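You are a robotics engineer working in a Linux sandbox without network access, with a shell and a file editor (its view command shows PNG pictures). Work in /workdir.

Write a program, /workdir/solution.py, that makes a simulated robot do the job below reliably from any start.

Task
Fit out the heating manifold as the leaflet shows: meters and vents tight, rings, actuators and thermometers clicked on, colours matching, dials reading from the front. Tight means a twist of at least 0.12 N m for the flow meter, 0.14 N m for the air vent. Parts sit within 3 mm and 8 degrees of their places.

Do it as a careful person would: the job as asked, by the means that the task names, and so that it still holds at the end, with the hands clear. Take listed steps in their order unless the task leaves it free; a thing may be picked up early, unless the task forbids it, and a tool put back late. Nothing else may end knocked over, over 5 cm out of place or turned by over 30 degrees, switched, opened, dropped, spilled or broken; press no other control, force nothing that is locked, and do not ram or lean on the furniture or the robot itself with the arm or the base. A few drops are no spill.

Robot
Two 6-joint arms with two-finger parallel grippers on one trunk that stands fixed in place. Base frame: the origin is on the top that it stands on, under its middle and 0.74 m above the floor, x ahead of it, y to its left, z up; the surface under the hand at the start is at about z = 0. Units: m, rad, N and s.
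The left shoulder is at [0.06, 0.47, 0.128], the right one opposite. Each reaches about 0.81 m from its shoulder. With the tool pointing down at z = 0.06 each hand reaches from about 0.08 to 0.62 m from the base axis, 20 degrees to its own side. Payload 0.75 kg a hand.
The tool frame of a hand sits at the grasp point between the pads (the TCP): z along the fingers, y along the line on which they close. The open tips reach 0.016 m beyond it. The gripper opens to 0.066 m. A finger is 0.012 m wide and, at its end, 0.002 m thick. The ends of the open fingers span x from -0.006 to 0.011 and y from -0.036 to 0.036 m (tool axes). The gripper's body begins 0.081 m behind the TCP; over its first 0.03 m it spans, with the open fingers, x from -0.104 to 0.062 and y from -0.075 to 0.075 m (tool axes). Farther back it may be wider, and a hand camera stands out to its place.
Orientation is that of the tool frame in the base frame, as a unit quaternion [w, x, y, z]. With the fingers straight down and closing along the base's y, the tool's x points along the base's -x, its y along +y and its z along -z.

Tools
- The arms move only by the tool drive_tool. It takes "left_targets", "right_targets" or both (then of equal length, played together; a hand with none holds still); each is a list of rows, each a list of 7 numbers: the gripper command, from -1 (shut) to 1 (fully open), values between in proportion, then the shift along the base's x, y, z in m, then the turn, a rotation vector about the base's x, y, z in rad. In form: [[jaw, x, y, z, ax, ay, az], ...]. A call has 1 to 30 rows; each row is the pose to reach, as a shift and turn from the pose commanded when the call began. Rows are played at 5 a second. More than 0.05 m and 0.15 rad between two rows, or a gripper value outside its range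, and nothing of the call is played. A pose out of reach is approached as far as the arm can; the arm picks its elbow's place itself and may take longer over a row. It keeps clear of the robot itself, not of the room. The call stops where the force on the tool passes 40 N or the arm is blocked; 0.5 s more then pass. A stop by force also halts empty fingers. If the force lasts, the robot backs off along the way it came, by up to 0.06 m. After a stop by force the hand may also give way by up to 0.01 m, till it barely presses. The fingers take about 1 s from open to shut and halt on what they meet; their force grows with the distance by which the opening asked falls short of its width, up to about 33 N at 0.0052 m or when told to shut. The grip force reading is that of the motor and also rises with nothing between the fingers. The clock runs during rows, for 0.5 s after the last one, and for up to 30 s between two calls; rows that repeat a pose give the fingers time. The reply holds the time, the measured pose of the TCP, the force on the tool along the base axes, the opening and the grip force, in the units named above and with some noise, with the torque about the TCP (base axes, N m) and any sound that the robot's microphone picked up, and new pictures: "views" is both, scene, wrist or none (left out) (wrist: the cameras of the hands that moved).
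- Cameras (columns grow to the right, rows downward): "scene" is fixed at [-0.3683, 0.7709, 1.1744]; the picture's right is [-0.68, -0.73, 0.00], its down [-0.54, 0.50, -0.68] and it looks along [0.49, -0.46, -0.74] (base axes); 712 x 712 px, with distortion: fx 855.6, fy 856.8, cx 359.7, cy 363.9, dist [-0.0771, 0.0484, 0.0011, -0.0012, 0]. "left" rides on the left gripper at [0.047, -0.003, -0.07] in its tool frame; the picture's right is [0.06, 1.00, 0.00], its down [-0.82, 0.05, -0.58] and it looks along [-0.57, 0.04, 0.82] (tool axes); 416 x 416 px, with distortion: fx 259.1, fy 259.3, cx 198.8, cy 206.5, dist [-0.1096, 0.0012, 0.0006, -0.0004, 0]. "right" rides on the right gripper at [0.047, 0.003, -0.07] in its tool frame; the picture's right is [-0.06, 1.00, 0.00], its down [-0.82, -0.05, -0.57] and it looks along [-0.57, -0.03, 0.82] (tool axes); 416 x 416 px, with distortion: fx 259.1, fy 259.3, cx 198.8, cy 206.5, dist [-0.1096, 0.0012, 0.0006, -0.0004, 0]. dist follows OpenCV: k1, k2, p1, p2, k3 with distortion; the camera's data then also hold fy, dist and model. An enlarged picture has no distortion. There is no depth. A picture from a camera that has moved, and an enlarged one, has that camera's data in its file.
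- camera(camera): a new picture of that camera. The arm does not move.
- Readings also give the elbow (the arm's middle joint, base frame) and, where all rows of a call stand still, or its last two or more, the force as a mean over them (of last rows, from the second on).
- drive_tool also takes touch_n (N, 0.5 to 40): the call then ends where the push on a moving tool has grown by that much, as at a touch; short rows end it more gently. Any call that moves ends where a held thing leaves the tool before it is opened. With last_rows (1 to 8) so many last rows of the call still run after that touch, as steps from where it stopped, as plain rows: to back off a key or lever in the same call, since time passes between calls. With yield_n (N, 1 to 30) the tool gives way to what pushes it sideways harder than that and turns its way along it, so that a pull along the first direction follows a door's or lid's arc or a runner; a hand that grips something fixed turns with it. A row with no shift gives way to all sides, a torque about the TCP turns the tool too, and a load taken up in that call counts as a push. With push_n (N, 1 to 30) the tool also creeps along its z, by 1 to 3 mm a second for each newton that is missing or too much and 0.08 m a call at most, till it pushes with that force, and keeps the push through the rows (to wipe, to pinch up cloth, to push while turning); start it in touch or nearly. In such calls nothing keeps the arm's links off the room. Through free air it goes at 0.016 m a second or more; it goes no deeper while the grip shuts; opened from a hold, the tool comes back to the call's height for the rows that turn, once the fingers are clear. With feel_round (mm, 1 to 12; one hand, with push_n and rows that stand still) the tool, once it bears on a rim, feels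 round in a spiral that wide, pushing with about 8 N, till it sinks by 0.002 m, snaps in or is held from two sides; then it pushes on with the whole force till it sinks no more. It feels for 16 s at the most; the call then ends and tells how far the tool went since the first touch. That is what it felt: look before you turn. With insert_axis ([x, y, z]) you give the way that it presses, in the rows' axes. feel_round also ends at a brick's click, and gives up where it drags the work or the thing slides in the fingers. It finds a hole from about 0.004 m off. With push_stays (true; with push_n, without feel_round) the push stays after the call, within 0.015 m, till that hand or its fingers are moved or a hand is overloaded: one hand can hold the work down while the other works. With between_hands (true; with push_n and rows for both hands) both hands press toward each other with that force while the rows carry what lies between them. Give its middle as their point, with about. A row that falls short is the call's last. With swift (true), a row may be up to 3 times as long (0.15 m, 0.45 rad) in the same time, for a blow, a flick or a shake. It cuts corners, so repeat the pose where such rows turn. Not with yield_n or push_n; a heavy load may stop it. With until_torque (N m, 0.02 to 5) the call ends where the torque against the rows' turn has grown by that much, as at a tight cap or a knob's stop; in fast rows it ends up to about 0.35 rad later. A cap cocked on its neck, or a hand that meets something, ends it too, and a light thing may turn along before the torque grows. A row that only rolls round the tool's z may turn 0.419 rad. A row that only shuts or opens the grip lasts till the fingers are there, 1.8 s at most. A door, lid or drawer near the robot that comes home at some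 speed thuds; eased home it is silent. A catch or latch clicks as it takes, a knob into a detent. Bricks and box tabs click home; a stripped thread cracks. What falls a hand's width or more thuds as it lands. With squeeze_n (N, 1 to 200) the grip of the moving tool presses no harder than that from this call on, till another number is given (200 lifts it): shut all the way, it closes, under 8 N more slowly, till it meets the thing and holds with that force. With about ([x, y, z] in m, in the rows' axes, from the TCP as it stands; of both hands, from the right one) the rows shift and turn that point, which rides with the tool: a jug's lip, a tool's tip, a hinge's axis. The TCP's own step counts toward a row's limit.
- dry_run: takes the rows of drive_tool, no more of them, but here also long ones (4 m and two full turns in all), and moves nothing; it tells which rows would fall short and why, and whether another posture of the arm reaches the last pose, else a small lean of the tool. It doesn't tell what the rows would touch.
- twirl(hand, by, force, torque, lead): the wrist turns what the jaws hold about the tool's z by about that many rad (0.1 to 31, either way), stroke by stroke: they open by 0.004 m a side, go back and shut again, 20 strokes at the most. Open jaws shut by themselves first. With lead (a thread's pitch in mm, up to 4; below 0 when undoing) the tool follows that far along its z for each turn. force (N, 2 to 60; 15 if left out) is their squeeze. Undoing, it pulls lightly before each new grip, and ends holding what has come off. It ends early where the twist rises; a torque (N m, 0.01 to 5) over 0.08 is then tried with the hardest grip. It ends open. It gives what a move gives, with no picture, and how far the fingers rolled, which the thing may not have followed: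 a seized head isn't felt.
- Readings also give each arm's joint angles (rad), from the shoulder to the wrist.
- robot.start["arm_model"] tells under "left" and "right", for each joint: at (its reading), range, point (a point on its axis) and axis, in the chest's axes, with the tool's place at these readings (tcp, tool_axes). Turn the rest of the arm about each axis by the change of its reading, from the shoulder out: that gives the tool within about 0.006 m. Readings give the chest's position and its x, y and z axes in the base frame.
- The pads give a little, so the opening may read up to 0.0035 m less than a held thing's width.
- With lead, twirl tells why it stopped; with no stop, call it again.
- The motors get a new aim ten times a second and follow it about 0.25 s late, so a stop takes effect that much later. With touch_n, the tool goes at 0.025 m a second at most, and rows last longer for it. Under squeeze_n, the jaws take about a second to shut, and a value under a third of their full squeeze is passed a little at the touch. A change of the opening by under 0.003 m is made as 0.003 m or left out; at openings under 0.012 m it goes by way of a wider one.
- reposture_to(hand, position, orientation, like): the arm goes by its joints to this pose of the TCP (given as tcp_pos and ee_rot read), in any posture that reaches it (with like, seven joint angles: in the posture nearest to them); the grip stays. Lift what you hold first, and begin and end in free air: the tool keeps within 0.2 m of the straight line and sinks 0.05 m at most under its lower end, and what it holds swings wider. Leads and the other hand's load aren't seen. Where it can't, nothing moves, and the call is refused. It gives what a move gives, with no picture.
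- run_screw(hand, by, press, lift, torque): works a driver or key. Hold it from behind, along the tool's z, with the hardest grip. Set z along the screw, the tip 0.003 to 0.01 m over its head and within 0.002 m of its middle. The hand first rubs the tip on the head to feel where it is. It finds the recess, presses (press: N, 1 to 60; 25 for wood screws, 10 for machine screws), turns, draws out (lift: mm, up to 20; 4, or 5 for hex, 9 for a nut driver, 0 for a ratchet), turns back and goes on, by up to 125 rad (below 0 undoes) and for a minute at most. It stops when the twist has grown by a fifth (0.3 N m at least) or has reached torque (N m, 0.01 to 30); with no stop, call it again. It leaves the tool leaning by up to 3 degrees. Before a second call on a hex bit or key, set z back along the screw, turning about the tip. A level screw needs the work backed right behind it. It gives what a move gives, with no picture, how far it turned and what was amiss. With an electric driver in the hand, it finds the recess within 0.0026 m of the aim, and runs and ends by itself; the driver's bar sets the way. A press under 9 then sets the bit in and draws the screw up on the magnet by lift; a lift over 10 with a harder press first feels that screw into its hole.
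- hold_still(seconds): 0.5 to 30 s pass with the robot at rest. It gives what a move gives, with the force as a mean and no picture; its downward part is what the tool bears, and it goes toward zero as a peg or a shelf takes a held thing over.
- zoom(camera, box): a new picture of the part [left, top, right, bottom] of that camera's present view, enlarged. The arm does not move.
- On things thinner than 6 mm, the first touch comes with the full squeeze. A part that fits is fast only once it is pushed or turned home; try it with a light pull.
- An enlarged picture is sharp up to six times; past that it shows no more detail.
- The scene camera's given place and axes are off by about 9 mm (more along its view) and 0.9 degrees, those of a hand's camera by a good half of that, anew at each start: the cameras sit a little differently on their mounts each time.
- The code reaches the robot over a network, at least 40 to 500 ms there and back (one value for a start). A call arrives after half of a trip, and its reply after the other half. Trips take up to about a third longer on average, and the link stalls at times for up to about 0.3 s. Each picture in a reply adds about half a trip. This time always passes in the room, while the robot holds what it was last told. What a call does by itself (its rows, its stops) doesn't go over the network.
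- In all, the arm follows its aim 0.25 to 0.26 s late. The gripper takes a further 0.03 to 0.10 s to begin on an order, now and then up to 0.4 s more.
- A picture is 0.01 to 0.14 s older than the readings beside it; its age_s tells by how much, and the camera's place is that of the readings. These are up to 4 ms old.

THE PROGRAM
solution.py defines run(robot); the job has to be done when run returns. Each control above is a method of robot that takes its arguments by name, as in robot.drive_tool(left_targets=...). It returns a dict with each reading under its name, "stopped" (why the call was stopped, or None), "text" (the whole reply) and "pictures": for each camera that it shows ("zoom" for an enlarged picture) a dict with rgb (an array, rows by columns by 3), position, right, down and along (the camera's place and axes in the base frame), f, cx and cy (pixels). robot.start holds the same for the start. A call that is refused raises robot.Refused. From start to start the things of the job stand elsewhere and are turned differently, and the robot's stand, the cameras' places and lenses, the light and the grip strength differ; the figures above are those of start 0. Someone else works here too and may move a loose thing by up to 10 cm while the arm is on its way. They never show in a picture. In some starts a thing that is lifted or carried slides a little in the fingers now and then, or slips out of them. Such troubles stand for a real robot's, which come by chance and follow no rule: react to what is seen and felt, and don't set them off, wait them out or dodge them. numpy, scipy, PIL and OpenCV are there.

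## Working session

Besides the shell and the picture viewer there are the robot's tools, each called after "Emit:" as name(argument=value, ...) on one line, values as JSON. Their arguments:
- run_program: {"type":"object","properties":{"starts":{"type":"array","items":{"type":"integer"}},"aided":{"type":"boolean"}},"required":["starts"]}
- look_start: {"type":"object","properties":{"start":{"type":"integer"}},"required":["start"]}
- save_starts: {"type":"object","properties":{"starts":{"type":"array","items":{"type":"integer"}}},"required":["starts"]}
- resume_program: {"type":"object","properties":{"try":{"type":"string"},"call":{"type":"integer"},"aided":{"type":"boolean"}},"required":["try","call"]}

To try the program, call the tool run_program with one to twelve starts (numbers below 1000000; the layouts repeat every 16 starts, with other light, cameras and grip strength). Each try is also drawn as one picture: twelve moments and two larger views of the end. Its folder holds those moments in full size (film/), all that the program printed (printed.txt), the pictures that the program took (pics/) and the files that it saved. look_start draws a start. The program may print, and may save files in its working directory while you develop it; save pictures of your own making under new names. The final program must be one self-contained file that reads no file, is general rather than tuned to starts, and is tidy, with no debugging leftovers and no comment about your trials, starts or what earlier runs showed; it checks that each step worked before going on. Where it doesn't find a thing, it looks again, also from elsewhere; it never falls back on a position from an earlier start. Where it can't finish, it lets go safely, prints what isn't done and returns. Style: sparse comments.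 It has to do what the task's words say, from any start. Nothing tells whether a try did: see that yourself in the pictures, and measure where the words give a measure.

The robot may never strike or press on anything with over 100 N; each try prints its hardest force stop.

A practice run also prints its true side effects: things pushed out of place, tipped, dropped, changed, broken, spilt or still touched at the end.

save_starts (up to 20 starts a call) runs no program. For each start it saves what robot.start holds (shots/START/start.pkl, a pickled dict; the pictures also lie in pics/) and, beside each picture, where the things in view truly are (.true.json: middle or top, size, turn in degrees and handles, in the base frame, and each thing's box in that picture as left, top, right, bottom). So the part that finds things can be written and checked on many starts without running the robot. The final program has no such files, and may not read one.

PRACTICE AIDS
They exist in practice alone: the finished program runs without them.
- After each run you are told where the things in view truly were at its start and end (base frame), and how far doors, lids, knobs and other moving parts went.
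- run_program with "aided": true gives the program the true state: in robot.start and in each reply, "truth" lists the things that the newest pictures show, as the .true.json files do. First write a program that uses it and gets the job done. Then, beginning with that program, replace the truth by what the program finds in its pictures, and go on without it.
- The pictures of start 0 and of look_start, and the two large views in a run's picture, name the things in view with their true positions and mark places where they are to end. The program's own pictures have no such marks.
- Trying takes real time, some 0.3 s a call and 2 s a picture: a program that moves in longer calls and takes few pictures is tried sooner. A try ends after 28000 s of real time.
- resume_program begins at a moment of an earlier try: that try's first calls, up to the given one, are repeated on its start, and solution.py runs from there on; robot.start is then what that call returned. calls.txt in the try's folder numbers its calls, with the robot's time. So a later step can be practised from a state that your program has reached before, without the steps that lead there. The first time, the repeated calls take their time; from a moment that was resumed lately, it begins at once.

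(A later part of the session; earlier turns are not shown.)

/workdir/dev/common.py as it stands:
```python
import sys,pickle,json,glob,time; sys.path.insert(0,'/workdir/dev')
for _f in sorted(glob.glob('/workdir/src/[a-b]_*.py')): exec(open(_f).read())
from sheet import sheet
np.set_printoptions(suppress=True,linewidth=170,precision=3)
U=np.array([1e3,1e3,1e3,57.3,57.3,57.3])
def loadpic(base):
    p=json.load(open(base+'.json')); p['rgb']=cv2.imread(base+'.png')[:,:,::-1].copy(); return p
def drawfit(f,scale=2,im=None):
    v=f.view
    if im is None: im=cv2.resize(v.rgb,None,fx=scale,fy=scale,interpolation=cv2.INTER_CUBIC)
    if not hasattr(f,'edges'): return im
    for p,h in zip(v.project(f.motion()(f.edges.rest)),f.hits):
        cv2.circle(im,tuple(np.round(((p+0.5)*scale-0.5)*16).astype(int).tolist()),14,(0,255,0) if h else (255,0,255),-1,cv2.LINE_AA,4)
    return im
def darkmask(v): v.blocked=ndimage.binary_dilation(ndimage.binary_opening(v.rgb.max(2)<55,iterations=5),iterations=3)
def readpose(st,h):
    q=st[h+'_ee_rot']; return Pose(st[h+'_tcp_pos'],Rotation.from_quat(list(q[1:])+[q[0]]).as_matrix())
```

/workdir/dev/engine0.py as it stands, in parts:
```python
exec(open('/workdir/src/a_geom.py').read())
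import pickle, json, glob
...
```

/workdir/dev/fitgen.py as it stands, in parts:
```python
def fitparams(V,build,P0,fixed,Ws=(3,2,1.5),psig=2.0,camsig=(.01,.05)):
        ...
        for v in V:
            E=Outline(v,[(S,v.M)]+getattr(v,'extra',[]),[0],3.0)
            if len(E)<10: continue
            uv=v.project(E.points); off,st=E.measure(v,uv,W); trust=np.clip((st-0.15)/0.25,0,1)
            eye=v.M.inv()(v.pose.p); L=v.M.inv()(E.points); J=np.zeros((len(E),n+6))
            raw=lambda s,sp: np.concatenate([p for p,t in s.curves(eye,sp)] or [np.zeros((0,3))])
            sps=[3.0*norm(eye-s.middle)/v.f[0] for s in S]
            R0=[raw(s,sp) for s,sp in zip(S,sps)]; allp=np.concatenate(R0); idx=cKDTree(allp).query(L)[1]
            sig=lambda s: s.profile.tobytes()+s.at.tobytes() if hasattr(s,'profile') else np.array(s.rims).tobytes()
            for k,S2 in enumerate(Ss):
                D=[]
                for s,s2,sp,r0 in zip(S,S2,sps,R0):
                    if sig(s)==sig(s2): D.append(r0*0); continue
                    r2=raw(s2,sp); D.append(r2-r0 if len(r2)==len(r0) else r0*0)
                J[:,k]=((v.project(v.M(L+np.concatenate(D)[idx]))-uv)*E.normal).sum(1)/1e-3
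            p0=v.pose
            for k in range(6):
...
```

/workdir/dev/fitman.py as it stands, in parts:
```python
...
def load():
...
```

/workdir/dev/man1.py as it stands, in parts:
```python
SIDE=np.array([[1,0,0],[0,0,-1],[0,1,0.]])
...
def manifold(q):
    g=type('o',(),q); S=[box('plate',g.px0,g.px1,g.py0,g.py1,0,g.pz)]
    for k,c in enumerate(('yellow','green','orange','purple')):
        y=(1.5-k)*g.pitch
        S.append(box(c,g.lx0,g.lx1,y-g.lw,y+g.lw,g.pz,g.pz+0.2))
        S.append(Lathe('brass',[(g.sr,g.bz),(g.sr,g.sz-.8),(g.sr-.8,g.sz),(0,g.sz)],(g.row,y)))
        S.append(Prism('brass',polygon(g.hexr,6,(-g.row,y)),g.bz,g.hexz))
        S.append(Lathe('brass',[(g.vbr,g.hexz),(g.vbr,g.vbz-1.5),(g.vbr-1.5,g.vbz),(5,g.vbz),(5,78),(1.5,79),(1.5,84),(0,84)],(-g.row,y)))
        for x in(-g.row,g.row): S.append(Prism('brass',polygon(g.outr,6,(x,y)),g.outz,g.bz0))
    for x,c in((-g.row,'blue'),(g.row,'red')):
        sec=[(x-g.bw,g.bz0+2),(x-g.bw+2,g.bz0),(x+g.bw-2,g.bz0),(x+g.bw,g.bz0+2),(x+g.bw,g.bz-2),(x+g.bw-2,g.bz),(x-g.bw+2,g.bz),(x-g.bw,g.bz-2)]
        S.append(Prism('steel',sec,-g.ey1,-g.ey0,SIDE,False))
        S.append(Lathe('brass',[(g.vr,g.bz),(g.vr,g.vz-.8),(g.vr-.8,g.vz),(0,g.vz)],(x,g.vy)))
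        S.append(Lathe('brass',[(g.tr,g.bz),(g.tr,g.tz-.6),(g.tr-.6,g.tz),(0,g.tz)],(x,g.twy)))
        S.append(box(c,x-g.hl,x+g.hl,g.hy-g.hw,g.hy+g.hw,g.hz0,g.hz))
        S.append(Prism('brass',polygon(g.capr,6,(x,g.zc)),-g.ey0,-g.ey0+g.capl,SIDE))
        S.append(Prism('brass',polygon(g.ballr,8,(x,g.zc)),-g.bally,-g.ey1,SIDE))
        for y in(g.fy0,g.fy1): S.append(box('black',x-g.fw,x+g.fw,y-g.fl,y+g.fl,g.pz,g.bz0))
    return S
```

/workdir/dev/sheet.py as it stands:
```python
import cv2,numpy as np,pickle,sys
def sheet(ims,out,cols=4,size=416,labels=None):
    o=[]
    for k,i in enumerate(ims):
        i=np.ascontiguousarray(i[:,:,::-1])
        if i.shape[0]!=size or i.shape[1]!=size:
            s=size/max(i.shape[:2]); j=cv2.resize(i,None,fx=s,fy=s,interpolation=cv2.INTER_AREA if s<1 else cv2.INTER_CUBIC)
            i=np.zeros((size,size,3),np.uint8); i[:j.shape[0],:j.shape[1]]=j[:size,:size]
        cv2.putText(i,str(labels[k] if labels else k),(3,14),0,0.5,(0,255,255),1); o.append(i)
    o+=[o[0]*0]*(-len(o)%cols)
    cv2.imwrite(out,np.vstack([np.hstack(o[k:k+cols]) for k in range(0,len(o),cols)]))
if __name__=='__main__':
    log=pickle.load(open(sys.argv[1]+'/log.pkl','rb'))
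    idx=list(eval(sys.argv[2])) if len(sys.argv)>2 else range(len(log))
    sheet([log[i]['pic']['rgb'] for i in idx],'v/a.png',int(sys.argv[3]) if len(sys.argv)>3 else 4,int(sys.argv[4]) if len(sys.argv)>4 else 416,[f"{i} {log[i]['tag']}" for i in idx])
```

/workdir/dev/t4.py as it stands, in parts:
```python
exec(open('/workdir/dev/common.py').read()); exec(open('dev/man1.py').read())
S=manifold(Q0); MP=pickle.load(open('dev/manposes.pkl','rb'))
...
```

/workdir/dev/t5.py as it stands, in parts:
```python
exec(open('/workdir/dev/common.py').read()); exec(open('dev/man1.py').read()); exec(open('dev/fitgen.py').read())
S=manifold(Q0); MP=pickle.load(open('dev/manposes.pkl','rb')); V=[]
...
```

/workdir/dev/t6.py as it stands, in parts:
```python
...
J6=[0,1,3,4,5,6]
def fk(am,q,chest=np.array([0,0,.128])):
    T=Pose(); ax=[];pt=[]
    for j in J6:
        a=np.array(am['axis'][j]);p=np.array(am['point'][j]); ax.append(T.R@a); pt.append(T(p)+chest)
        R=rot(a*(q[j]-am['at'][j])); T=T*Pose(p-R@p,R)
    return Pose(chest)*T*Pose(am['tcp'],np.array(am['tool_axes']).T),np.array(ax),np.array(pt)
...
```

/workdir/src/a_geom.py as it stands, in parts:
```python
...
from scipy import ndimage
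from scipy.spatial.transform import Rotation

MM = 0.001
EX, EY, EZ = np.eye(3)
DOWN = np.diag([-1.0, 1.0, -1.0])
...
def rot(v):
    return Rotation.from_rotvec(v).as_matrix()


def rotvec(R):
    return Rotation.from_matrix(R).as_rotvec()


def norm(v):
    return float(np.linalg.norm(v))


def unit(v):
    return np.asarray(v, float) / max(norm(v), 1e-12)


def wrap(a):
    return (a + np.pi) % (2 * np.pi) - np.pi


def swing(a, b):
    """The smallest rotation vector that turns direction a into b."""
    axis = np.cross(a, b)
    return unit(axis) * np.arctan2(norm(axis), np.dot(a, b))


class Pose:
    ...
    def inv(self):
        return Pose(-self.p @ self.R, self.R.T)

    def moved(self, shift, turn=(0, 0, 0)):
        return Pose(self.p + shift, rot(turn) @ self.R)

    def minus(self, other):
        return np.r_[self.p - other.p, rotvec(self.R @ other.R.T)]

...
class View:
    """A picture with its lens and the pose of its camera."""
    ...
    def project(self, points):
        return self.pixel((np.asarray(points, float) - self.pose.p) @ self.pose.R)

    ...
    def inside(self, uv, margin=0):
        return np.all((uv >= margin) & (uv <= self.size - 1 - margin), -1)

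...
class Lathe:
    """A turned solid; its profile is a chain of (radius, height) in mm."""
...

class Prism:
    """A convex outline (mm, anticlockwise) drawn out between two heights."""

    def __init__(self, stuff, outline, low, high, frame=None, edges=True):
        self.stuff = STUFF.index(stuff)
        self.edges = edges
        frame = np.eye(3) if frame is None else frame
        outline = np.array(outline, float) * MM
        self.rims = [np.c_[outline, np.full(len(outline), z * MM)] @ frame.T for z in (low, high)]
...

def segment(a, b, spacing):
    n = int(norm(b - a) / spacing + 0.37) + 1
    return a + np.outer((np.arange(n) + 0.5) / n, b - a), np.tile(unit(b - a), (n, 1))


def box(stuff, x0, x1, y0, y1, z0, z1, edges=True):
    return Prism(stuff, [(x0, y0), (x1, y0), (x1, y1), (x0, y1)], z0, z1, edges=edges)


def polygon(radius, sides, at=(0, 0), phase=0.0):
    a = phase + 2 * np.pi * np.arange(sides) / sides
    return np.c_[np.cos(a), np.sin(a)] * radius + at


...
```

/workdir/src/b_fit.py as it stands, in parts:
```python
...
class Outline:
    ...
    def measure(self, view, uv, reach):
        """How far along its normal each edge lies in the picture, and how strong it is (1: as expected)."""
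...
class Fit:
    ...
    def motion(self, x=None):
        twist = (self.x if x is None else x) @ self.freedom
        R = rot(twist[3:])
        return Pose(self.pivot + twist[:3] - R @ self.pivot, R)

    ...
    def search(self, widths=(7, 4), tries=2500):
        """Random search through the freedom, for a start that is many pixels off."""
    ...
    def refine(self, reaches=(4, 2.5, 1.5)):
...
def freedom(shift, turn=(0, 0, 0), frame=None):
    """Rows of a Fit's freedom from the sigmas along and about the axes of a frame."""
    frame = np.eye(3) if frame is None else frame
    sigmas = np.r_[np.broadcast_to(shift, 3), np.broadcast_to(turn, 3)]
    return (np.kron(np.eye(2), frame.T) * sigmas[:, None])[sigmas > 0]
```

View /workdir/v/a.png

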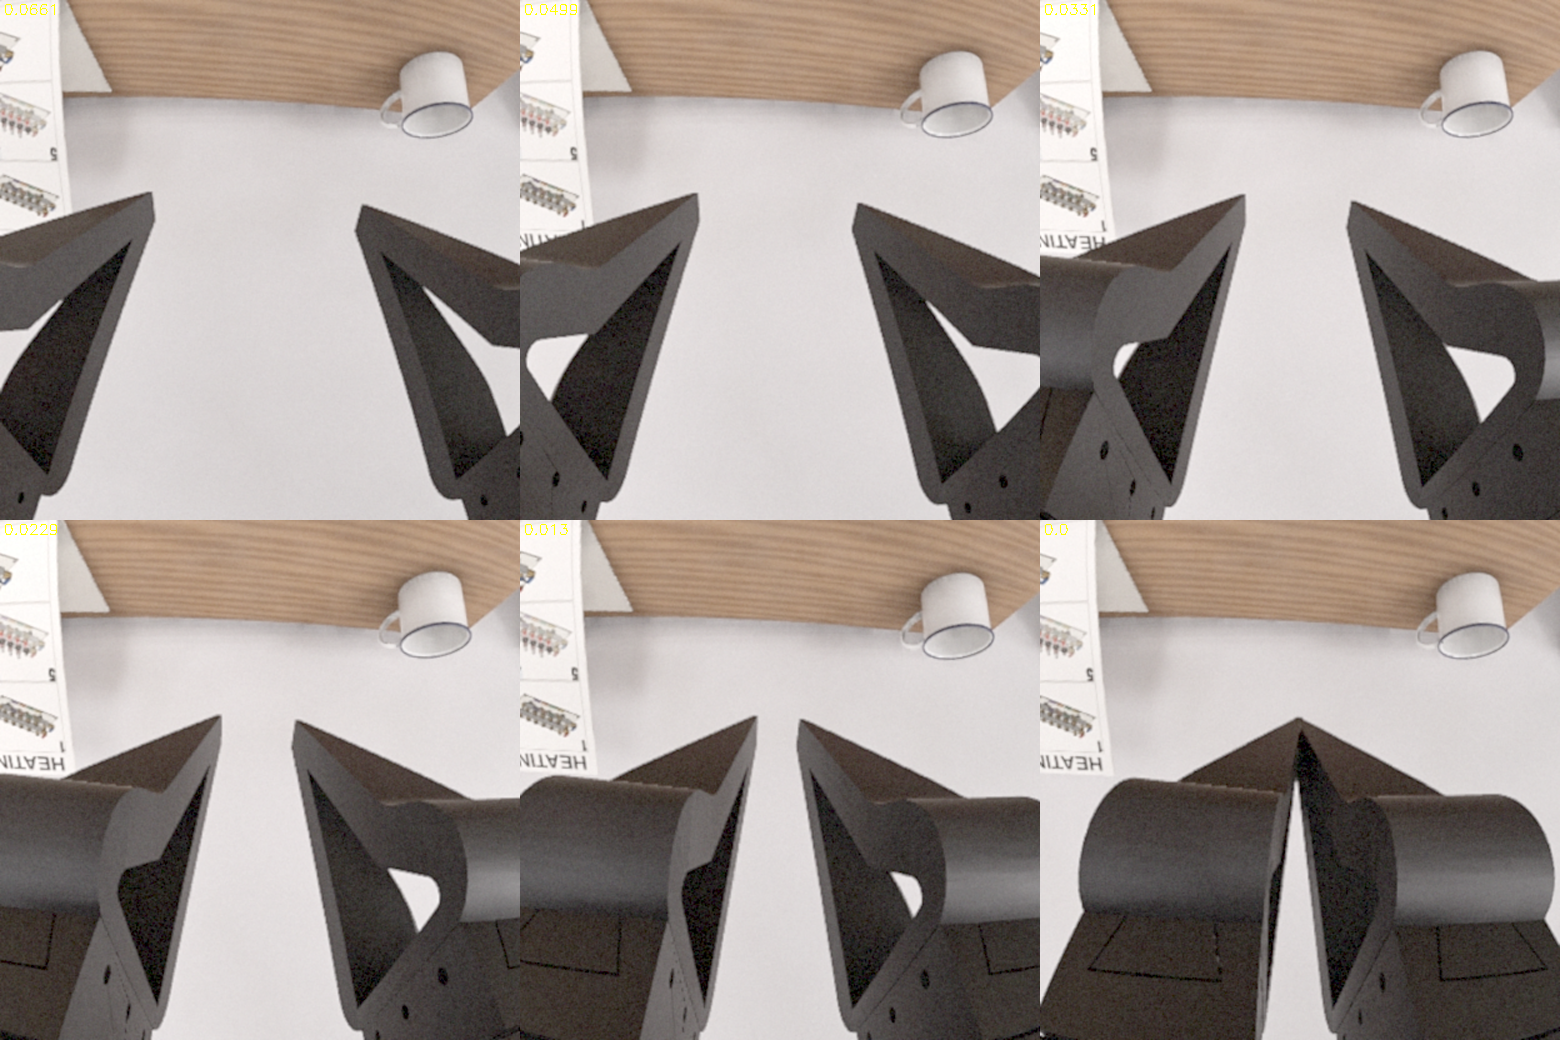

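```bash
cd /workdir; cat > dev/t7.py <<'E'
exec(open('/workdir/dev/common.py').read())
from scipy.optimize import least_squares
MO={(13,'left'):[2.4,-3.1,-5.8,-0.3,0.3,0.1],(13,'right'):[-1.2,0,-2,0.2,-0.3,-0.1],(8,'left'):[0.5,-0.8,-5.9,-0.7,0.2,0],(8,'right'):[0.6,-2.7,-4,0.1,0.4,-0.1],(15,'left'):[-8.1,-2.4,2.3,0,0,0.1],(15,'right'):[1.4,-3.9,-5.9,-0.2,-0.2,0.1]}
def views(s,h):
    log=pickle.load(open(f'runs/005_start{s}/log.pkl','rb')); V=[]
    for e in log:
        if e['tag']=='jaw' and e['cam']==h:
            v=View(e['pic']); c=readpose(e['state'],h).inv()*v.given; m=np.array(MO[s,h])/U; v.pose=c.moved(m[:3],m[3:]); v.w=e['state'][h+'_gripper_width']; v.nom=c; V.append(v)
    return V
if __name__=='__main__':
    V=views(13,'left'); print(V[0].nom.p*1000,V[0].nom.R, V[3].nom.p*1000)
    obs={'A':{0:(152,192),1:(177,193),2:(205,195),3:(221,195),4:(237,196),5:(258,198)},'B':{0:(154,220),1:(179,221),2:(205,222),3:(221,223)},
    'C':{0:(52,493),1:(96,497),2:(139,500),3:(163,505),4:(189,507)},'D':{0:(30,265),1:(78,266),2:(130,270),3:(163,272),4:(193,273)},
    'cylin':{2:(53,345),3:(101,355),4:(150,357)},'cylout':{5:(39,350),4:(-8,350)},'cyltop':{5:(85,260),4:(25,260)},'holetip':{0:(132,239),1:(161,241),2:(190,245),3:(208,245)},'holebase':{0:(49,474),1:(88,479),2:(132,485),3:(157,486)}}
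    for k,o in obs.items():
        r=lambda x:np.concatenate([V[i].project(x-EY*V[i].w/2)-(np.array(uv)/1.25-0.1) for i,uv in o.items()])
        s=least_squares(r,[0,0,0.]); print(k,(s.x*1000).round(1),np.abs(s.fun).max().round(1))
    for z in(-0.02,-0.04,-0.06):
        o={0:(0,252),2:(38,262),3:(66,258),4:(88,260),5:(140,260)}
    def r(x):
        out=[]
        for i,uv in o.items():
            a,b=V[i].project(np.array([[.0105,-.001,.016],[x[0],x[1],-0.03]])-EY*V[i].w/2); d=unit(b-a); e=np.array(uv)/1.25-a; out.append(d[0]*e[1]-d[1]*e[0])
        return out
    s=least_squares(r,[.015,-.015]); print('E',s.x*1000,s.fun)
E
python3 dev/t7.py
```

```text
[ 47.359  -3.178 -70.435] [[ 0.058 -0.816 -0.575]
 [ 0.998  0.047  0.034]
 [-0.    -0.576  0.818]] [ 47.165  -3.155 -70.952]
A [ 8.1 -0.5 17.1] 1.1
B [-1.1 -0.5 16.4] 0.5
C [-21.   -6.7 -56.7] 2.5
D [ 18.5  -6.4 -36.1] 1.9
cylin [ 23.   -8.1 -56. ] 5.2
cylout [ 17.5 -30.  -52.4] 2.0
cyltop [ 30.3 -21.5 -50.7] 1.5
holetip [-0.1 -3.2  1.6] 1.5
holebase [-19.   -8.1 -54.1] 1.5
E [ 11.616 -31.958] [-3.208  1.369  2.93   2.269 -4.562]
```

```bash
cd /workdir; python3 - <<'E'
s=open('src/a_geom.py').read()
old=s[s.index("class Prism:"):s.index("def segment(")]
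new='''class Hull:
    """The convex hull of some corners (mm); without edges it only hides other things."""

    def __init__(self, stuff, corners, edges=True):
        self.stuff = STUFF.index(stuff)
        self.corners = np.array(corners, float) * MM
        hull = ConvexHull(self.corners)
        self.planes = np.unique(hull.equations.round(9), axis=0)
        self.edges = sorted({tuple(np.sort(np.delete(hull.simplices[a], k)))
                             for a, around in enumerate(hull.neighbors) for k, b in enumerate(around)
                             if edges and hull.equations[a, :3] @ hull.equations[b, :3] < 0.9999})
        self.middle = self.corners.mean(0)
        self.radius = np.linalg.norm(self.corners - self.middle, axis=1).max()

    def cast(self, eye, d):
        rate = d @ self.planes[:, :3].T
        t = -(self.planes[:, :3] @ eye + self.planes[:, 3]) / rate
        enter, leave = np.where(rate < 0, t, -np.inf).max(1), np.where(rate > 0, t, np.inf).min(1)
        return np.where((enter <= leave) & (enter > 0), enter, np.inf)

    def curves(self, eye, spacing):
        for a, b in self.edges:
            if norm(self.corners[a] - self.corners[b]) > spacing:
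                yield segment(self.corners[a], self.corners[b], spacing)


'''
s=s.replace(old,new)
old=s[s.index("def box("):s.index("def polygon(")]
new='''def prism(stuff, outline, low, high, edges=True, order=(0, 1, 2)):
    corners = np.array([(a, b, z) for a, b in outline for z in (low, high)])
    return Hull(stuff, corners[:, order], edges)


def box(stuff, x0, x1, y0, y1, z0, z1, edges=True):
    return prism(stuff, [(x0, y0), (x1, y0), (x1, y1), (x0, y1)], z0, z1, edges)


'''
s=s.replace(old,new)
s=s.replace("from scipy.spatial.transform","from scipy.spatial import ConvexHull\nfrom scipy.spatial.transform")
open('src/a_geom.py','w').write(s)
s=open('dev/man1.py').read()
s=s.replace("Prism('steel',sec,-g.ey1,-g.ey0,SIDE,False)","prism('steel',sec,g.ey0,g.ey1,False,(0,2,1))").replace("Prism('brass',polygon(g.capr,6,(x,g.zc)),-g.ey0,-g.ey0+g.capl,SIDE)","prism('brass',polygon(g.capr,6,(x,g.zc)),g.ey0-g.capl,g.ey0,True,(0,2,1))").replace("Prism('brass',polygon(g.ballr,8,(x,g.zc)),-g.bally,-g.ey1,SIDE)","prism('brass',polygon(g.ballr,8,(x,g.zc)),g.ey1,g.bally,True,(0,2,1))").replace('Prism(','prism(')
open('dev/man1.py','w').write(s)
s=open('dev/fitgen.py').read()
s=s.replace("np.array(s.rims).tobytes()","s.corners.tobytes()")
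open('dev/fitgen.py','w').write(s)
E
cat > dev/t8.py <<'E'
exec(open('/workdir/dev/t7.py').read().split("if __name__")[0])
from scipy.optimize import least_squares
# silhouette lines of the finger: A-E, A-B, B-C
def pts(x):
    A=x[0:3];B=x[3:6];C=np.r_[x[6:8],-.055];E=np.r_[x[8:10],-.02]
    return A,B,C,E
x=np.array([8.1,-.5,17.1,-1.1,-.5,16.4,-21,-6.7,11.5,-25])/1000
VV={k:views(*k) for k in MO}; keys=list(VV); corr=np.zeros((len(keys),6))
def samples(x,v,sg):
    A,B,C,E=pts(x); P=[];T=[]
    for a,b,n,lo,hi in((A,E,14,.08,.95),(A,B,5,.25,.75),(B,C,18,.06,.85)):
        t=np.linspace(lo,hi,n)[:,None]; P.append(a+t*(b-a)); T.append(np.tile(b-a,(n,1)))
    P=(np.concatenate(P)-EY*v.w/2)*[1,sg,1]; return P,np.concatenate(T)*[1,sg,1]
class Ed(Outline):
    def __init__(s,n): s.normal=n; s.weight=np.tile([1/1.0,0,0],(len(n),1))
for W in(8,5,3,2):
    D=[]
    for gi,k in enumerate(keys):
        for v in VV[k][:4]:
            base=v.pose; v.pose=base.moved(corr[gi,:3],corr[gi,3:])
            for sg in(1,-1):
                P,T=samples(x,v,sg); uv=v.project(P); t=v.project(P+T*1e-3)-uv; n=np.c_[t[:,1],-t[:,0]]; n/=np.linalg.norm(n,axis=1)[:,None]
                n[14:]*=sg; n[:14]*=-sg
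                off,st=Ed(n).measure(v,uv,W); ok=(st>0.3)&v.inside(uv,5); D.append((gi,v,sg,uv+n*off[:,None],n,ok))
            v.pose=base
    def res(y):
        c=y[10:].reshape(-1,6); r=[c.ravel()/np.tile([.0007]*3+[.003]*3,len(keys))*2]
        for gi,v,sg,uv,n,ok in D:
            base=v.pose; v.pose=base.moved(c[gi,:3],c[gi,3:]); r.append((((v.project(samples(y[:10],v,sg)[0])-uv)*n).sum(1))[ok]); v.pose=base
        r.append([(y[2]-y[5])/.0003,(y[1]-y[4])/.0003])
        return np.concatenate(r)
    s=least_squares(res,np.r_[x,corr.ravel()],loss='soft_l1',f_scale=0.4,x_scale=1e-3); x=s.x[:10]; corr=s.x[10:].reshape(-1,6)
    print(W,len(s.fun),np.median(np.abs(s.fun)),(x*1000).round(2))
print((corr*U).round(2))
E
python3 dev/t8.py
```

```text
8 1783 0.25514922279037666 [  8.66  -0.06  17.24  -1.67   0.01  17.2  -26.98  -7.24  15.93 -17.63]
5 1810 0.20530412949330074 [  8.68  -0.05  16.97  -1.47   0.07  16.82 -27.44  -7.15  15.75 -17.28]
3 1810 0.2039958656119447 [  8.69  -0.05  16.95  -1.44   0.08  16.76 -27.47  -7.16  15.78 -17.18]
2 1810 0.193546406674826 [  8.69  -0.04  16.93  -1.47   0.08  16.78 -27.45  -7.15  15.79 -17.13]
[[-0.15  0.01 -0.09 -0.02 -0.01 -0.38]
 [-0.4  -0.32  0.09  0.2  -0.    0.22]
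 [ 0.81 -0.15  0.93 -0.15  0.   -0.79]
 [ 0.14 -0.47 -1.46  0.12  0.01  0.1 ]
 [ 0.6  -0.18  1.88 -0.23  0.02 -0.18]
 [-0.9  -0.58 -1.33  0.28 -0.02 -0.18]]
```

```bash
cd /workdir
cat > dev/t9.py <<'E'
exec(open('/workdir/dev/t6.py').read().split("for s in (13")[0])
def ik(am,T,q):
    q=np.array(q,float)
    for i in range(8):
        F,ax,pt=fk(am,q); Jq=np.r_[np.cross(ax,F.p-pt).T,ax.T]; q[J6]+=np.linalg.solve(Jq,T.minus(F))
    return q
for s in range(16):
    st=pickle.load(open(f'shots/{s}/start.pkl','rb'))
    if s%4==0: print(s,[((readpose(st,h).inv()*View(st['pictures'][h]).given).p*1000).round(1) for h in('left','right')],[st['pictures'][h]['f'] for h in('left','right')],st['pictures']['left']['rgb'].shape)
for s in (13,8,15):
    log=pickle.load(open(f'runs/005_start{s}/log.pkl','rb')); st=pickle.load(open(f'runs/005_start{s}/start.pkl','rb'))
    for h in('left','right'):
        am=st['arm_model'][h]; R=[];pc=None; N=[]
        for i,e in enumerate(log):
            if e['cam']!=h or e['tag'] not in('m','small'): continue
            q0=e['state'][h+'_joint angles']; T=Pose(*e['cmd'][h]); qc=ik(am,T,q0); q=ik(am,readpose(e['state'],h),q0)
            N.append((readpose(e['state'],h).inv()*View(e['pic']).given).minus(Pose([0,0,0],[[.06,-.82,-.57],[1,.05,.04],[0,-.58,.82]] if h=='left' else [[-.06,-.82,-.57],[1,-.05,-.03],[0,-.57,.82]]))*U)
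            if pc is not None:
                qm=ik(am,Pose(T.p*.9+pc.p*.1,rot(-0.1*rotvec(T.R@pc.R.T))@T.R),qc); F,ax,pt=fk(am,q)
                lev=[np.cross(ax[j],pt[5]-pt[j])[2] for j in range(6)]
                R.append(np.r_[(qc-q)[J6],(qc-qm)[J6],lev,e['tag']=='small'])
            pc=T
        R=np.array(R); o=[]
        for j in range(6):
            ok=np.abs(R[:,6+j])>0.002; X=np.c_[np.sign(R[:,6+j]),np.ones(len(R)),R[:,12+j]][ok][:,:3 if j in(1,2) else 2]; c=np.linalg.lstsq(X,R[ok,j],rcond=None)[0]
            o.append('%s ±%.1f'%((c*1000).round(1),(R[ok,j]-X@c).std()*1000))
        print(s,h,' | '.join(o),'\n    nominal sd',np.std(N,0).round(2))
        if s==13 and h=='left': print((R[:14,:12]*1000).round(1))
E
python3 dev/t9.py
```

```text
0 [array([ 47.5,  -3.1, -70.1]), array([ 47.1,   2.9, -70. ])] [259.1, 259.1] (416, 416, 3)
4 [array([ 46.8,  -2.3, -70.4]), array([ 47.7,   2.4, -70. ])] [259.1, 259.1] (416, 416, 3)
8 [array([ 47.1,  -3.1, -70.8]), array([ 47.5,   3. , -69.6])] [259.1, 259.1] (416, 416, 3)
12 [array([ 47.2,  -2.9, -70.3]), array([ 47.5,   3.1, -69.9])] [259.1, 259.1] (416, 416, 3)
13 left [4.1 0.4] ±5.0 | [ 7.   3.  43.2] ±5.2 | [  7.7 -37.4 -96. ] ±5.5 | [2.1 0.7] ±2.7 | [ 1.2 -1.2] ±4.8 | [5.3 0.1] ±5.8 
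    nominal sd [0.35 0.18 0.15 0.05 0.04 0.05]
[[   2.5   -5.3  -14.9   -3.4   -4.9   -8.3   20.2   49.   -76.4   -0.8   28.8 -113. ]
 [   3.4  -20.5   -9.3   -0.6    4.     4.9   14.4  -10.4    6.2   -2.1   -6.7   95.4]
 [   3.2   -4.4  -20.1   -2.     0.5    9.     8.    16.7   -6.8    3.     0.3  105.8]
 [   1.3   -5.1  -11.     2.2    4.7    1.8 -105.2  -40.4   10.9   25.7   26.4 -182.9]
 [  18.2  -16.3    3.3   -2.7   -2.     6.6   25.7   -3.8   16.   -10.4   -0.1  -41.9]
 [   4.    -6.5  -15.3   -1.9   -3.4    3.6   -2.7    2.9   -2.1   -0.    -0.8   -2.7]
 [  -4.7  -17.5   -2.7   -1.4    3.2   -6.5   -4.1   -1.9    1.3   -0.     0.6   -4.1]
 [   7.9  -16.5    0.8   -0.8    3.     5.9    2.8   -3.     2.     0.     1.     2.8]
 [   0.9   -7.9  -12.4   -1.2   -2.4    1.9    4.     2.1   -1.4    0.    -0.7    4. ]
 [   6.1   -8.6   -8.3    6.4   -5.1   -5.8   -0.1   45.5  -61.6   14.8   15.8  -34. ]
 [  -0.3  -18.     3.2   -1.    -1.2   -2.    38.7  -15.1   15.4   -8.    13.4  163.5]
 [  -1.8   -2.6  -25.3   -1.2    5.5   -5.9  -15.4   39.6  -39.1   -0.    -0.5  -42.7]
 [  -0.1   -2.6  -14.5    1.3    0.    -3.4  -15.6  -15.8   27.7   -2.4   -6.5   -3.5]
 [   1.6  -17.4   -1.8   -0.     3.     3.1   23.9  -33.9    5.    -0.    23.1   65.1]]
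13 right [ 3.7 -2.5] ±4.0 | [ 16.9  59.7 169.6] ±33.9 | [   6.3 1540.2 5347.9] ±59.4 | [2.2 1.1] ±2.6 | [10.9  0.6] ±43.6 | [  4.  -24.7] ±19.8 
    nominal sd [0.21 0.23 0.14 0.06 0.05 0.05]
8 left [ 5.  -1.9] ±2.7 | [ 6.5  4.1 48.9] ±3.4 | [ 5.9 -2.5 24.3] ±3.1 | [ 2.5 -0.3] ±2.3 | [ 0.6 -0.1] ±3.3 | [ 6.1 -1.1] ±4.0 
    nominal sd [0.19 0.24 0.15 0.05 0.05 0.05]
8 right [ 4.3 -1.2] ±3.1 | [  10.1 -102.4 -264.5] ±64.0 | [   37.8 -2683.4 -9062.5] ±111.9 | [ 3.6 -2.1] ±3.7 | [14.8 18.6] ±78.1 | [  5.  -22.8] ±19.7 
    nominal sd [0.18 0.15 0.14 0.04 0.05 0.04]
15 left [5.4 0.8] ±4.4 | [ 7.   3.9 50.9] ±5.1 | [  6.9  36.8 156.1] ±7.0 | [ 1.4 -0.1] ±1.4 | [ 0.9 -0.1] ±6.1 | [5.8 1.3] ±5.0 
    nominal sd [0.25 0.19 0.17 0.06 0.06 0.05]
15 right [ 3.5 -1.8] ±4.3 | [  4.  -33.8 -81.9] ±18.0 | [    9.6  -604.9 -1972.9] ±31.2 | [ 2.4 -0.5] ±2.4 | [0.3 8.5] ±20.1 | [  4.5 -24.1] ±21.5 
    nominal sd [0.21 0.2  0.15 0.05 0.06 0.04]
```

```bash
cd /workdir; python3 - <<'E'
s=open('src/a_geom.py').read()
s=s.replace("return Rotation.from_rotvec(v).as_matrix()","return cv2.Rodrigues(np.array(v, float))[0]")
open('src/a_geom.py','w').write(s)
E
cat > src/c_models.py <<'E'


# ---------------------------------------------------------------- the things (sizes in mm)

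ROW = 42.5
STATIONS = (82.5, 27.5, -27.5, -82.5)
WELL_Y, VENT_Y = 140, -138
ROOMS = ("yellow", "green", "orange", "purple")


def manifold_solids(rooms=ROOMS):
    """Origin on the table between the bars; x towards the supply bar, y towards the ball valves."""
    solids = [box("plate", -97.5, 77.5, -179.8, 210.2, 0, 4)]
    for y, colour in zip(STATIONS, rooms):
        solids += [
            box(colour, -94.3, -76.6, y - 22.9, y + 22.9, 4, 4.2),
            Lathe("brass", [(12.1, 58), (12.1, 69.3), (11.3, 70.1), (0, 70.1)], (ROW, y)),
            prism("brass", polygon(16.3, 6, (-ROW, y)), 58, 61),
            Lathe("brass", [(12.9, 61), (12.9, 72.3), (11.4, 73.8), (5, 73.8), (5, 78), (1.5, 79),
                            (1.5, 84), (0, 84)], (-ROW, y))]
        solids += [prism("brass", polygon(10.2, 6, (x, y)), 8.5, 25) for x in (-ROW, ROW)]
    for x, colour in ((-ROW, "blue"), (ROW, "red")):
        section = [(x + a * u, 41.5 + b * v) for a in (-1, 1) for b in (-1, 1)
                   for u, v in ((17.5, 14.5), (15.5, 16.5))]
        solids += [
            prism("steel", section, -159, 164, False, (0, 2, 1)),
            Lathe("brass", [(11.4, 58), (11.4, 69.2), (10.6, 70), (0, 70)], (x, VENT_Y)),
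            Lathe("brass", [(8.6, 58), (8.6, 81.8), (8, 82.4), (0, 82.4)], (x, WELL_Y)),
            box(colour, x - 19.3, x + 19.3, 181.6, 192.9, 65.5, 70.9),
            prism("brass", polygon(14.2, 6, (x, 42.3)), -167.7, -159, order=(0, 2, 1)),
            prism("brass", polygon(14.6, 8, (x, 42.3)), 164, 204.8, order=(0, 2, 1))]
        solids += [box("black", x - 19.3, x + 19.3, y - 7, y + 7, 4, 25) for y in (-111.2, 113)]
    return solids


def finger_solids(side):
    """One finger in the tool's axes, measured from its tip's inner face."""
    tip = [(8.7, 0, 16.9), (-1.5, 0, 16.8), (-27.4, 7.15, -55), (18.5, 6.4, -36), (18.9, 24.5, -36),
           (-20.6, 24.5, -36)]
    knuckle = [(x, y, z) for y in (5, 34) for x, z in ((19, -35), (27, -42), (31, -54), (31, -75), (-30, -75),
                                                        (-29, -55))]
    return [Hull("black", np.array(tip) * (1, side, 1)), Hull("black", np.array(knuckle) * (1, side, 1), False)]


FINGERS = {side: finger_solids(side) for side in (-1, 1)}
TIP = 16.5 * MM
E
cat > src/d_arm.py <<'E'


# ---------------------------------------------------------------- the arms

JOINTS = (0, 1, 3, 4, 5, 6)
OPEN = 0.066
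# Prior of the calibration: joint offsets, camera mount (shift, turn), base (shift, turn).
CALIBRATION = np.r_[0.015, 0.012, 0.015, 0.055, 0.04, 0.055, [0.005] * 3, [0.007] * 3,
                    0.012, 0.012, 0.005, 0.004, 0.004, 0.008]
READING_NOISE = np.r_[[0.00025] * 3, [0.0012] * 3]


def floats(values):
    return [float(v) for v in values]


def about(point, v):
    R = rot(v)
    return Pose(point - R @ point, R)


class Chain:
    """Kinematics of one arm as its motors see it."""

    def __init__(self, model, chest):
        self.axes, self.points, whole = [], [], Pose(chest)
        for j in JOINTS:
            axis, point = np.array(model["axis"][j]), np.array(model["point"][j])
            self.axes.append(whole.R @ unit(axis))
            self.points.append(whole(point))
            whole = whole * about(point, -unit(axis) * model["at"][j])
        self.tool = whole * Pose(model["tcp"], np.array(model["tool_axes"]).T)
        self.tool.R = rot(rotvec(self.tool.R))
        self.limits = np.array([model["range"][j] for j in JOINTS])
        self.shoulder, self.elbow, self.wrist = self.points[1], self.points[2], self.points[4]
        self.upper, self.fore = norm(self.elbow - self.shoulder), norm(self.wrist - self.elbow)
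        self.wrist_in_tool = self.tool.inv()(self.wrist)

    def forward(self, q):
        """The tool's pose, and each joint's axis and a point on it."""
        whole, axes, points = Pose(), [], []
        for axis, point, angle in zip(self.axes, self.points, q):
            axes.append(whole.R @ axis)
            points.append(whole(point))
            whole = whole * about(point, axis * angle)
        return whole * self.tool, np.array(axes), np.array(points)

    def pose(self, q):
        return self.forward(q)[0]

    def jacobian(self, q, point=None):
        tool, axes, points = self.forward(q)
        return np.r_[np.cross(axes, (tool.p if point is None else point) - points).T, axes.T]

    def inverse(self, pose, polish=2):
        """Elbow-up joint angles for a pose, and how far the wrist is from full stretch."""
        def elevation(v):
            return np.arctan2(v[2], v[0])

        to = pose(self.wrist_in_tool) - self.shoulder
        slack = self.upper + self.fore - norm(to)
        span = np.clip(norm(to), 0.05, self.upper + self.fore - 1e-4)
        upper = np.arctan2(to[2], np.hypot(*to[:2])) + np.arccos(
            (self.upper ** 2 + span ** 2 - self.fore ** 2) / (2 * self.upper * span))
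        bend = np.arccos((span ** 2 - self.upper ** 2 - self.fore ** 2) / (2 * self.upper * self.fore))
        q = np.zeros(6)
        q[0] = np.arctan2(to[1], to[0]) * self.axes[0][2]
        q[1] = elevation(self.elbow - self.shoulder) - upper
        q[2] = wrap(elevation(self.wrist - self.elbow) - (upper - bend) - q[1])
        rest = self.pose(q).R.T @ pose.R
        roll, pitch = self.tool.R.T @ self.axes[3], self.tool.R.T @ self.axes[4]
        frame = np.c_[roll, pitch, np.cross(roll, pitch)]
        q[3:] = Rotation.from_matrix(frame.T @ rest @ frame).as_euler("XYX")
        q[5] *= np.sign(self.axes[3] @ self.axes[5])
        for _ in range(polish if slack > 0.002 else 0):
            q += np.linalg.lstsq(self.jacobian(q), pose.minus(self.pose(q)), rcond=1e-3)[0]
        return q, slack


class Arm:
    """An arm that learns from its camera where its hand truly is, and allows for its joints' friction."""

    def __init__(self, robot, name):
        self.robot, self.name = robot, name
        self.chain = Chain(robot.start["arm_model"][name], robot.start["chest position"])
        self.error, self.error_covariance = np.zeros(18), np.diag(CALIBRATION ** 2)
        self.sightings = []
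        self.band = np.array([0.0045, 0.0065, 0.0065, 0.002, 0.0035, 0.0055])
        self.lean = np.zeros(6)
        self.jaw = 1.0
        self.held = None
        self.read(robot.start)
        self.mount = self.reading.inv() * View(robot.start["pictures"][name]).given

    def read(self, reply):
        w, x, y, z = reply[self.name + "_ee_rot"]
        self.reading = Pose(reply[self.name + "_tcp_pos"], Rotation.from_quat([x, y, z, w]).as_matrix())
        self.q = self.chain.inverse(self.reading)[0]
        self.width = reply[self.name + "_gripper_width"]
        self.force = np.array(reply[self.name + "_ft_force"])
        self.reply = reply
        return reply

    # ---- where the hand truly is

    def base(self):
        return Pose(self.error[12:15]) * about(self.chain.shoulder, self.error[15:])

    def true_pose(self, q):
        return self.base() * self.chain.pose(q + self.error[:6])

    @property
    def pose(self):
        return self.true_pose(self.q)

    @property
    def true_mount(self):
        return self.mount.moved(self.error[6:9], self.error[9:12])

    def joints_for(self, pose, polish=2):
        q, slack = self.chain.inverse(self.base().inv() * pose, polish)
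        return q - self.error[:6], slack

    def reaches(self, pose, spare=0.008):
        q, slack = self.joints_for(pose, 0)
        return slack > spare and np.all((q > self.chain.limits[:, 0] + 0.06) & (q < self.chain.limits[:, 1] - 0.06))

    def camera_model(self, q):
        """The camera's pose and its derivative by the calibration; for q None, in the tool's frame."""
        slope = np.zeros((6, 18))
        if q is None:
            slope[:, 6:12] = np.eye(6)
            return self.true_mount, slope
        tool = self.true_pose(q)
        camera = tool * self.true_mount
        slope[:, :6] = self.chain.jacobian(q + self.error[:6], self.base().inv()(camera.p))
        slope[:, 6:12] = np.kron(np.eye(2), tool.R)
        slope[:, 12:] = np.eye(6)
        slope[:3, 15:] = np.cross(np.eye(3), camera.p - self.chain.shoulder).T
        return camera, slope

    def calibrate(self, q, camera, covariance):
        self.sightings.append((q, camera, np.linalg.inv(covariance)))
        if len(self.sightings) > 50:
            del self.sightings[20]
        for _ in range(4 if len(self.sightings) < 12 else 1):
            normal = np.diag(CALIBRATION ** -2)
            pull = -normal @ self.error
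            for q, seen, information in self.sightings:
                expected, slope = self.camera_model(q)
                miss = seen.minus(expected)
                weight = information / (1 + (miss @ information @ miss / 40 if len(self.sightings) > 8 else 0))
                normal = normal + slope.T @ weight @ slope
                pull = pull + slope.T @ weight @ miss
            self.error_covariance = np.linalg.inv(normal)
            self.error = self.error + self.error_covariance @ pull

    def fingers(self, tool=None):
        tool = self.pose if tool is None else tool
        return [(FINGERS[side], tool * Pose(side * EY * self.width / 2)) for side in (-1, 1)]

    def look(self):
        view = View(self.robot.camera(camera=self.name)["pictures"][self.name])
        self.q = self.chain.inverse(view.given * self.mount.inv())[0]
        view.q = self.q
        view.pose = self.camera_model(view.q)[0]
        return view

    def sight(self, view, bodies, chosen, on_hand=False):
        """Fits bodies of known place, learns from it, and returns how they lie against their believed place."""
        q = None if on_hand else view.q
        view.pose, slope = self.camera_model(q)
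        noise = np.diag(READING_NOISE ** 2) * (0.2 if on_hand else 1)
        prior = slope @ self.error_covariance @ slope.T + 9 * noise
        fit = Fit(view, bodies, chosen, view.pose.p, np.linalg.cholesky(prior).T)
        spread = np.sqrt(np.trace(prior[:3, :3])) / 0.15 + np.sqrt(np.trace(prior[3:, 3:]))
        if spread > 0.03:
            fit.search((12, 8, 4) if spread > 0.06 else (5,), 4000 if spread > 0.06 else 600)
        fit.refine((4, 3, 2, 1.5) if spread > 0.03 else (3, 1.5, 1.5))
        seen = fit.motion().inv() * view.pose
        good = fit.count > (40 if on_hand else 90) and fit.share > 0.5
        if good:
            information = np.linalg.inv(fit.covariance) - 0.999 * np.eye(6)
            unbiased = np.linalg.solve(information, np.linalg.solve(fit.covariance, fit.x))
            covariance = fit.freedom.T @ np.linalg.inv(information) @ fit.freedom
            self.calibrate(q, fit.motion(unbiased).inv() * view.pose, 3 * covariance + noise)
        view.pose = self.camera_model(view.q)[0]
        return view.pose * seen.inv() if good else None

    # ---- moving

    def lag(self, q, lean):
        """How far the joints' aim lies beyond where they come to rest."""
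        _, axes, points = self.chain.forward(q)
        lever = np.cross(axes, points[5] - points)[:, 2]
        return self.band * lean + lever * (0, 0.035, 0.03, 0, 0, 0)

    def play(self, aims, jaw=None, **options):
        """Sends the rows for a list of joint aims, the first of which is the present one."""
        self.jaw = self.jaw if jaw is None else float(np.clip(jaw, -1, 1))
        poses = [self.chain.pose(q) for q in aims]
        while len(poses) > 1:
            rows = []
            for pose in poses[1:31]:
                row = pose.minus(poses[0])
                if rows and norm(row[3:]) > 2.6:
                    break
                rows.append([self.jaw] + floats(row))
            poses = poses[len(rows):]
            self.read(self.robot.drive_tool(**{self.name + "_targets": rows}, **options))
            if self.reply["stopped"]:
                break
        return self.reply

    def follow(self, corners, speed=0.04, jaw=None, **options):
        """Goes straight from corner to corner (true poses), easing out at the end."""
        start = self.q
        way = [start]
        for corner in corners:
            begin, end = self.true_pose(way[-1]), self.joints_for(corner)[0]
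            spin = corner.axis * (end[5] - way[-1][5]) * np.sign(self.chain.axes[5] @ self.chain.tool.axis)
            first, count = way[-1], int(max(norm(corner.p - begin.p) / 0.01, norm(spin) / 0.1,
                                            norm(corner.axis - begin.axis) / 0.03)) + 1
            for t in np.arange(1, count) / count:
                bent = Pose(begin.p + t * (corner.p - begin.p), rot(t * swing(begin.axis, corner.axis)) @ begin.R)
                q = self.joints_for(bent, 0)[0]
                q[5] = first[5] + t * (end[5] - first[5])
                way.append(q)
            way.append(end)
        way = np.array(way)
        steps = [self.chain.pose(b).minus(self.chain.pose(a)) for a, b in zip(way, way[1:])]
        cost = np.r_[0, np.cumsum([max(norm(s[:3]) / speed, norm(s[3:]) / 0.125, 1e-6) for s in steps])]
        marks, rate = [cost[-1]], 0.1
        while marks[-1] > 1e-9:
            marks.append(max(marks[-1] - min(rate, 0.35 + 0.5 * marks[-1]), 0))
            rate = min(2 * rate, 1)
        stops = np.array([np.interp(marks[::-1], cost, way[:, j]) for j in range(6)]).T
        lean, aims = self.lean.copy(), [start + self.lag(start, self.lean)]
        for before, q in zip(stops, stops[1:]):
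            lean = np.clip(lean + (q - before) / 0.001, -1, 1)
            aims.append(q + self.lag(q, lean))
        self.lean = lean
        return self.play(aims, jaw, **options)

    def nudge(self, goal, jaw=None, **options):
        """A short move in which each joint that has to turn is taken through its dead band."""
        start, lean = self.q, self.lean
        wanted = self.joints_for(goal)[0] - start
        turns = np.abs(wanted) > (0.0005, 0.0006, 0.0007, 0.0015, 0.0015, 0.006)
        wanted = wanted * turns
        new = np.where(turns, np.sign(wanted), lean)
        step = self.chain.jacobian(start) @ wanted
        count = int(max(norm(step[:3]) / 0.006, norm(step[3:]) / 0.05)) + 1
        aims = [start + self.lag(start, lean)]
        aims += [start + t * wanted + self.lag(start + t * wanted, new) for t in np.arange(1, count + 1) / count]
        self.play(aims + aims[-1:], jaw, **options)
        moved = self.q - start
        slid = turns & (moved * new > 0.001)
        if not self.reply["stopped"]:
            reversed_ = slid & (lean * new < -0.9)
            self.band = np.clip(self.band + 0.15 * reversed_ * new * np.clip(wanted - moved, -0.004, 0.004),
                                0.001, 0.02)
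        self.lean = new
        return self.reply

    def settle(self, goal, point=None, tolerance=0.0005, tries=5):
        """Nudges until a point that rides with the tool (given in its frame) is where the goal puts it."""
        point = np.zeros(3) if point is None else point
        for _ in range(tries):
            miss = (goal(point) - self.pose(point)) * (1, 1, 0.5)
            if norm(miss) < tolerance and norm(goal.minus(self.pose)[3:]) < 0.012:
                return True
            self.nudge(goal)
        return norm((goal(point) - self.pose(point)) * (1, 1, 0.5)) < 2 * tolerance

    def grip(self, width=None, **options):
        """Opens to a width, or shuts."""
        return self.play([self.q] * 3, -1 if width is None else 2 * width / OPEN - 1, **options)

    def rest(self, seconds=0.5):
        return self.read(self.robot.hold_still(seconds=seconds))


def hand_pose(p, yaw, tilt=0.0):
    """Fingers down; yaw is the way the camera looks, and tilt swings the fingers that way."""
    return Pose(p, rot(EZ * yaw) @ rot(-EY * tilt) @ DOWN)
E
cat > dev/common.py <<'E'
import sys,pickle,json,glob,time; sys.path.insert(0,'/workdir/dev')
for _f in sorted(glob.glob('/workdir/src/[a-y]_*.py')): exec(compile(open(_f).read(),_f,'exec'))
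from sheet import sheet
exec(open('/workdir/dev/devutil.py').read())
def loadpic(base):
    p=json.load(open(base+'.json')); p['rgb']=cv2.imread(base+'.png')[:,:,::-1].copy(); return p
E
cat > dev/devutil.py <<'E'
import pickle, time
np.set_printoptions(suppress=True,linewidth=170,precision=3)
U=np.array([1e3,1e3,1e3,57.3,57.3,57.3])
def drawfit(f,scale=2,im=None):
    v=f.view
    if im is None: im=cv2.resize(v.rgb,None,fx=scale,fy=scale,interpolation=cv2.INTER_CUBIC)
    if not hasattr(f,'edges'): return im
    for p,h in zip(v.project(f.motion()(f.edges.rest)),f.hits):
        cv2.circle(im,tuple(np.round(((p+0.5)*scale-0.5)*16).astype(int).tolist()),14,(0,255,0) if h else (255,0,255),-1,cv2.LINE_AA,4)
    return im
def darkmask(v): v.blocked=ndimage.binary_dilation(ndimage.binary_opening(v.rgb.max(2)<55,iterations=5),iterations=3)
def readpose(st,h):
    q=st[h+'_ee_rot']; return Pose(st[h+'_tcp_pos'],Rotation.from_quat(list(q[1:])+[q[0]]).as_matrix())
E
cat > dev/t10.py <<'E'
exec(open('/workdir/dev/common.py').read())
S=manifold_solids(); MP=pickle.load(open('dev/manposes.pkl','rb'))
class R: pass
for s in (13,15):
    log=pickle.load(open(f'runs/005_start{s}/log.pkl','rb')); r=R(); r.start=pickle.load(open(f'runs/005_start{s}/start.pkl','rb'))
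    M=Pose(*MP[s]); M=Pose([M.p[0],M.p[1],0],rot([0,0,M.yaw]))
    for h in('left','right'):
        a=Arm(r,h); print(h,a.q,r.start[h+'_joint angles'],a.chain.upper,a.chain.fore,a.chain.wrist_in_tool)
        n=0; t=time.time(); res=[]
        for e in log:
            if e['cam']!=h or e['tag'] not in('open','m'): continue
            r.camera=lambda camera:{'pictures':{h:e['pic']}}
            a.read(e['state'] if h+'_ee_rot' in e['state'] else r.start); a.width=0.066; v=a.look()
            if n<3: a.sight(v,a.fingers(Pose()),[0,1],True)
            if e['tag']=='m':
                before=v.pose; d=a.sight(v,[(S,M)]+a.fingers(),[0])
                if d is None: print('fail'); continue
                P=before([0,0,0.15]); pre=(before*v.pose.inv()*d)
                res.append(np.r_[(pre(P)-P)*1000,rotvec(pre.R)*57.3,(d(P)-P)*1000])
            n+=1
        res=np.array(res); print(res[:5,:6].round(1)); print('pred rms',res[8:].std(0).round(2),'t',(time.time()-t)/n)
        print((a.error[:6]*57.3).round(2),(a.error[6:12]*U).round(2),(a.error[12:]*U).round(2))
E
python3 dev/t10.py
```

```text
left [ 0.347 -0.249  1.593 -0.001  1.817  0.345] [0.346, -0.248, 0.0, 1.593, -0.002, 1.815, 0.344] 0.3059206106165454 0.30003843087253296 [-0.   0.  -0.2]
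[[ 3.6 -6.8 -0.   0.4 -0.4  0.9]
 [-2.   0.3 -1.   0.1 -0.1 -0.2]
 [ 0.1 -0.2  0.3  0.2 -0.2 -0.1]
 [ 0.3  0.6  0.3  0.1  0.1  0. ]
 [-0.  -0.3 -0.2  0.  -0.  -0.1]]
pred rms [0.21 0.18 0.33 0.05 0.05 0.03 0.18 0.15 0.3 ] t 0.055143472310659046
[-0.41 -0.34  0.47  0.55 -0.09 -1.27] [ 1.93 -3.53 -6.46 -0.33  0.35 -0.31] [-1.23  5.7   1.61 -0.04  0.21  0.1 ]
right [ 0.002 -0.064  1.732 -0.002  1.494  0.005] [0.002, -0.065, 0.0, 1.733, -0.002, 1.492, 0.003] 0.3058533799061244 0.30002459897274153 [-0.  -0.  -0.2]
[[10.9 -0.6 -1.5 -1.1 -4.4 -3.3]
 [-3.3  1.2 -0.1 -0.1 -0.3 -0. ]
 [ 0.1  0.6  0.2  0.  -0.1 -0. ]
 [ 0.2  0.5  0.3 -0.  -0.1 -0.1]
 [-0.2 -0.6  0.1  0.1  0.2  0.1]]
pred rms [0.23 0.45 0.39 0.04 0.06 0.05 0.2  0.38 0.34] t 0.054871559143066406
[-0.75 -0.07  0.44  4.03  1.54 -5.02] [-1.36 -0.67 -1.79  0.25 -0.34  0.11] [ 7.2  -1.01  3.55  0.24  0.06 -0.17]
left [ 0.384 -0.21   1.581 -0.     1.791  0.381] [0.384, -0.211, 0.0, 1.581, 0.0, 1.791, 0.382] 0.3059335548775257 0.299938193647914 [-0.  -0.  -0.2]
[[  0.3 -25.7   0.1  -1.9   0.4   3.7]
 [  1.7   1.3   1.2  -0.2  -0.5  -0.1]
 [ -0.4  -0.    0.3   0.1  -0.1  -0.1]
 [ -0.7   0.2   0.5   0.1   0.   -0. ]
 [  0.   -0.4  -0.4   0.   -0.   -0. ]]
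pred rms [0.18 0.26 0.25 0.04 0.05 0.03 0.15 0.23 0.22] t 0.05684824247617979
[ 0.13  0.22 -0.23 -1.74  0.75 -2.71] [-7.61 -2.14  4.72 -0.03 -0.12  0.04] [ 2.02 20.51  1.75  0.25 -0.01 -0.04]
right [ 0.002 -0.065  1.734 -0.002  1.492 -0.006] [0.002, -0.065, 0.0, 1.733, -0.002, 1.492, -0.007] 0.30592629831382595 0.30005427842311927 [-0.  -0.  -0.2]
[[ -0.1 -26.   -4.2  -2.   -0.8   3. ]
 [  0.2  -1.2   1.9  -0.    0.    0.2]
 [  0.6   0.5   0.6   0.1  -0.    0. ]
 [  0.    0.6   0.4   0.1  -0.1  -0.1]
 [ -0.6  -1.   -0.1   0.    0.1   0.1]]
pred rms [0.29 0.5  0.42 0.06 0.06 0.05 0.24 0.38 0.37] t 0.055049767365326754
[ 0.1   0.18 -0.05  0.98 -1.48  3.05] [ 0.73 -5.05 -7.51 -0.06 -0.22 -0.47] [ 1.35 19.56  3.78  0.22  0.3   0.01]
```

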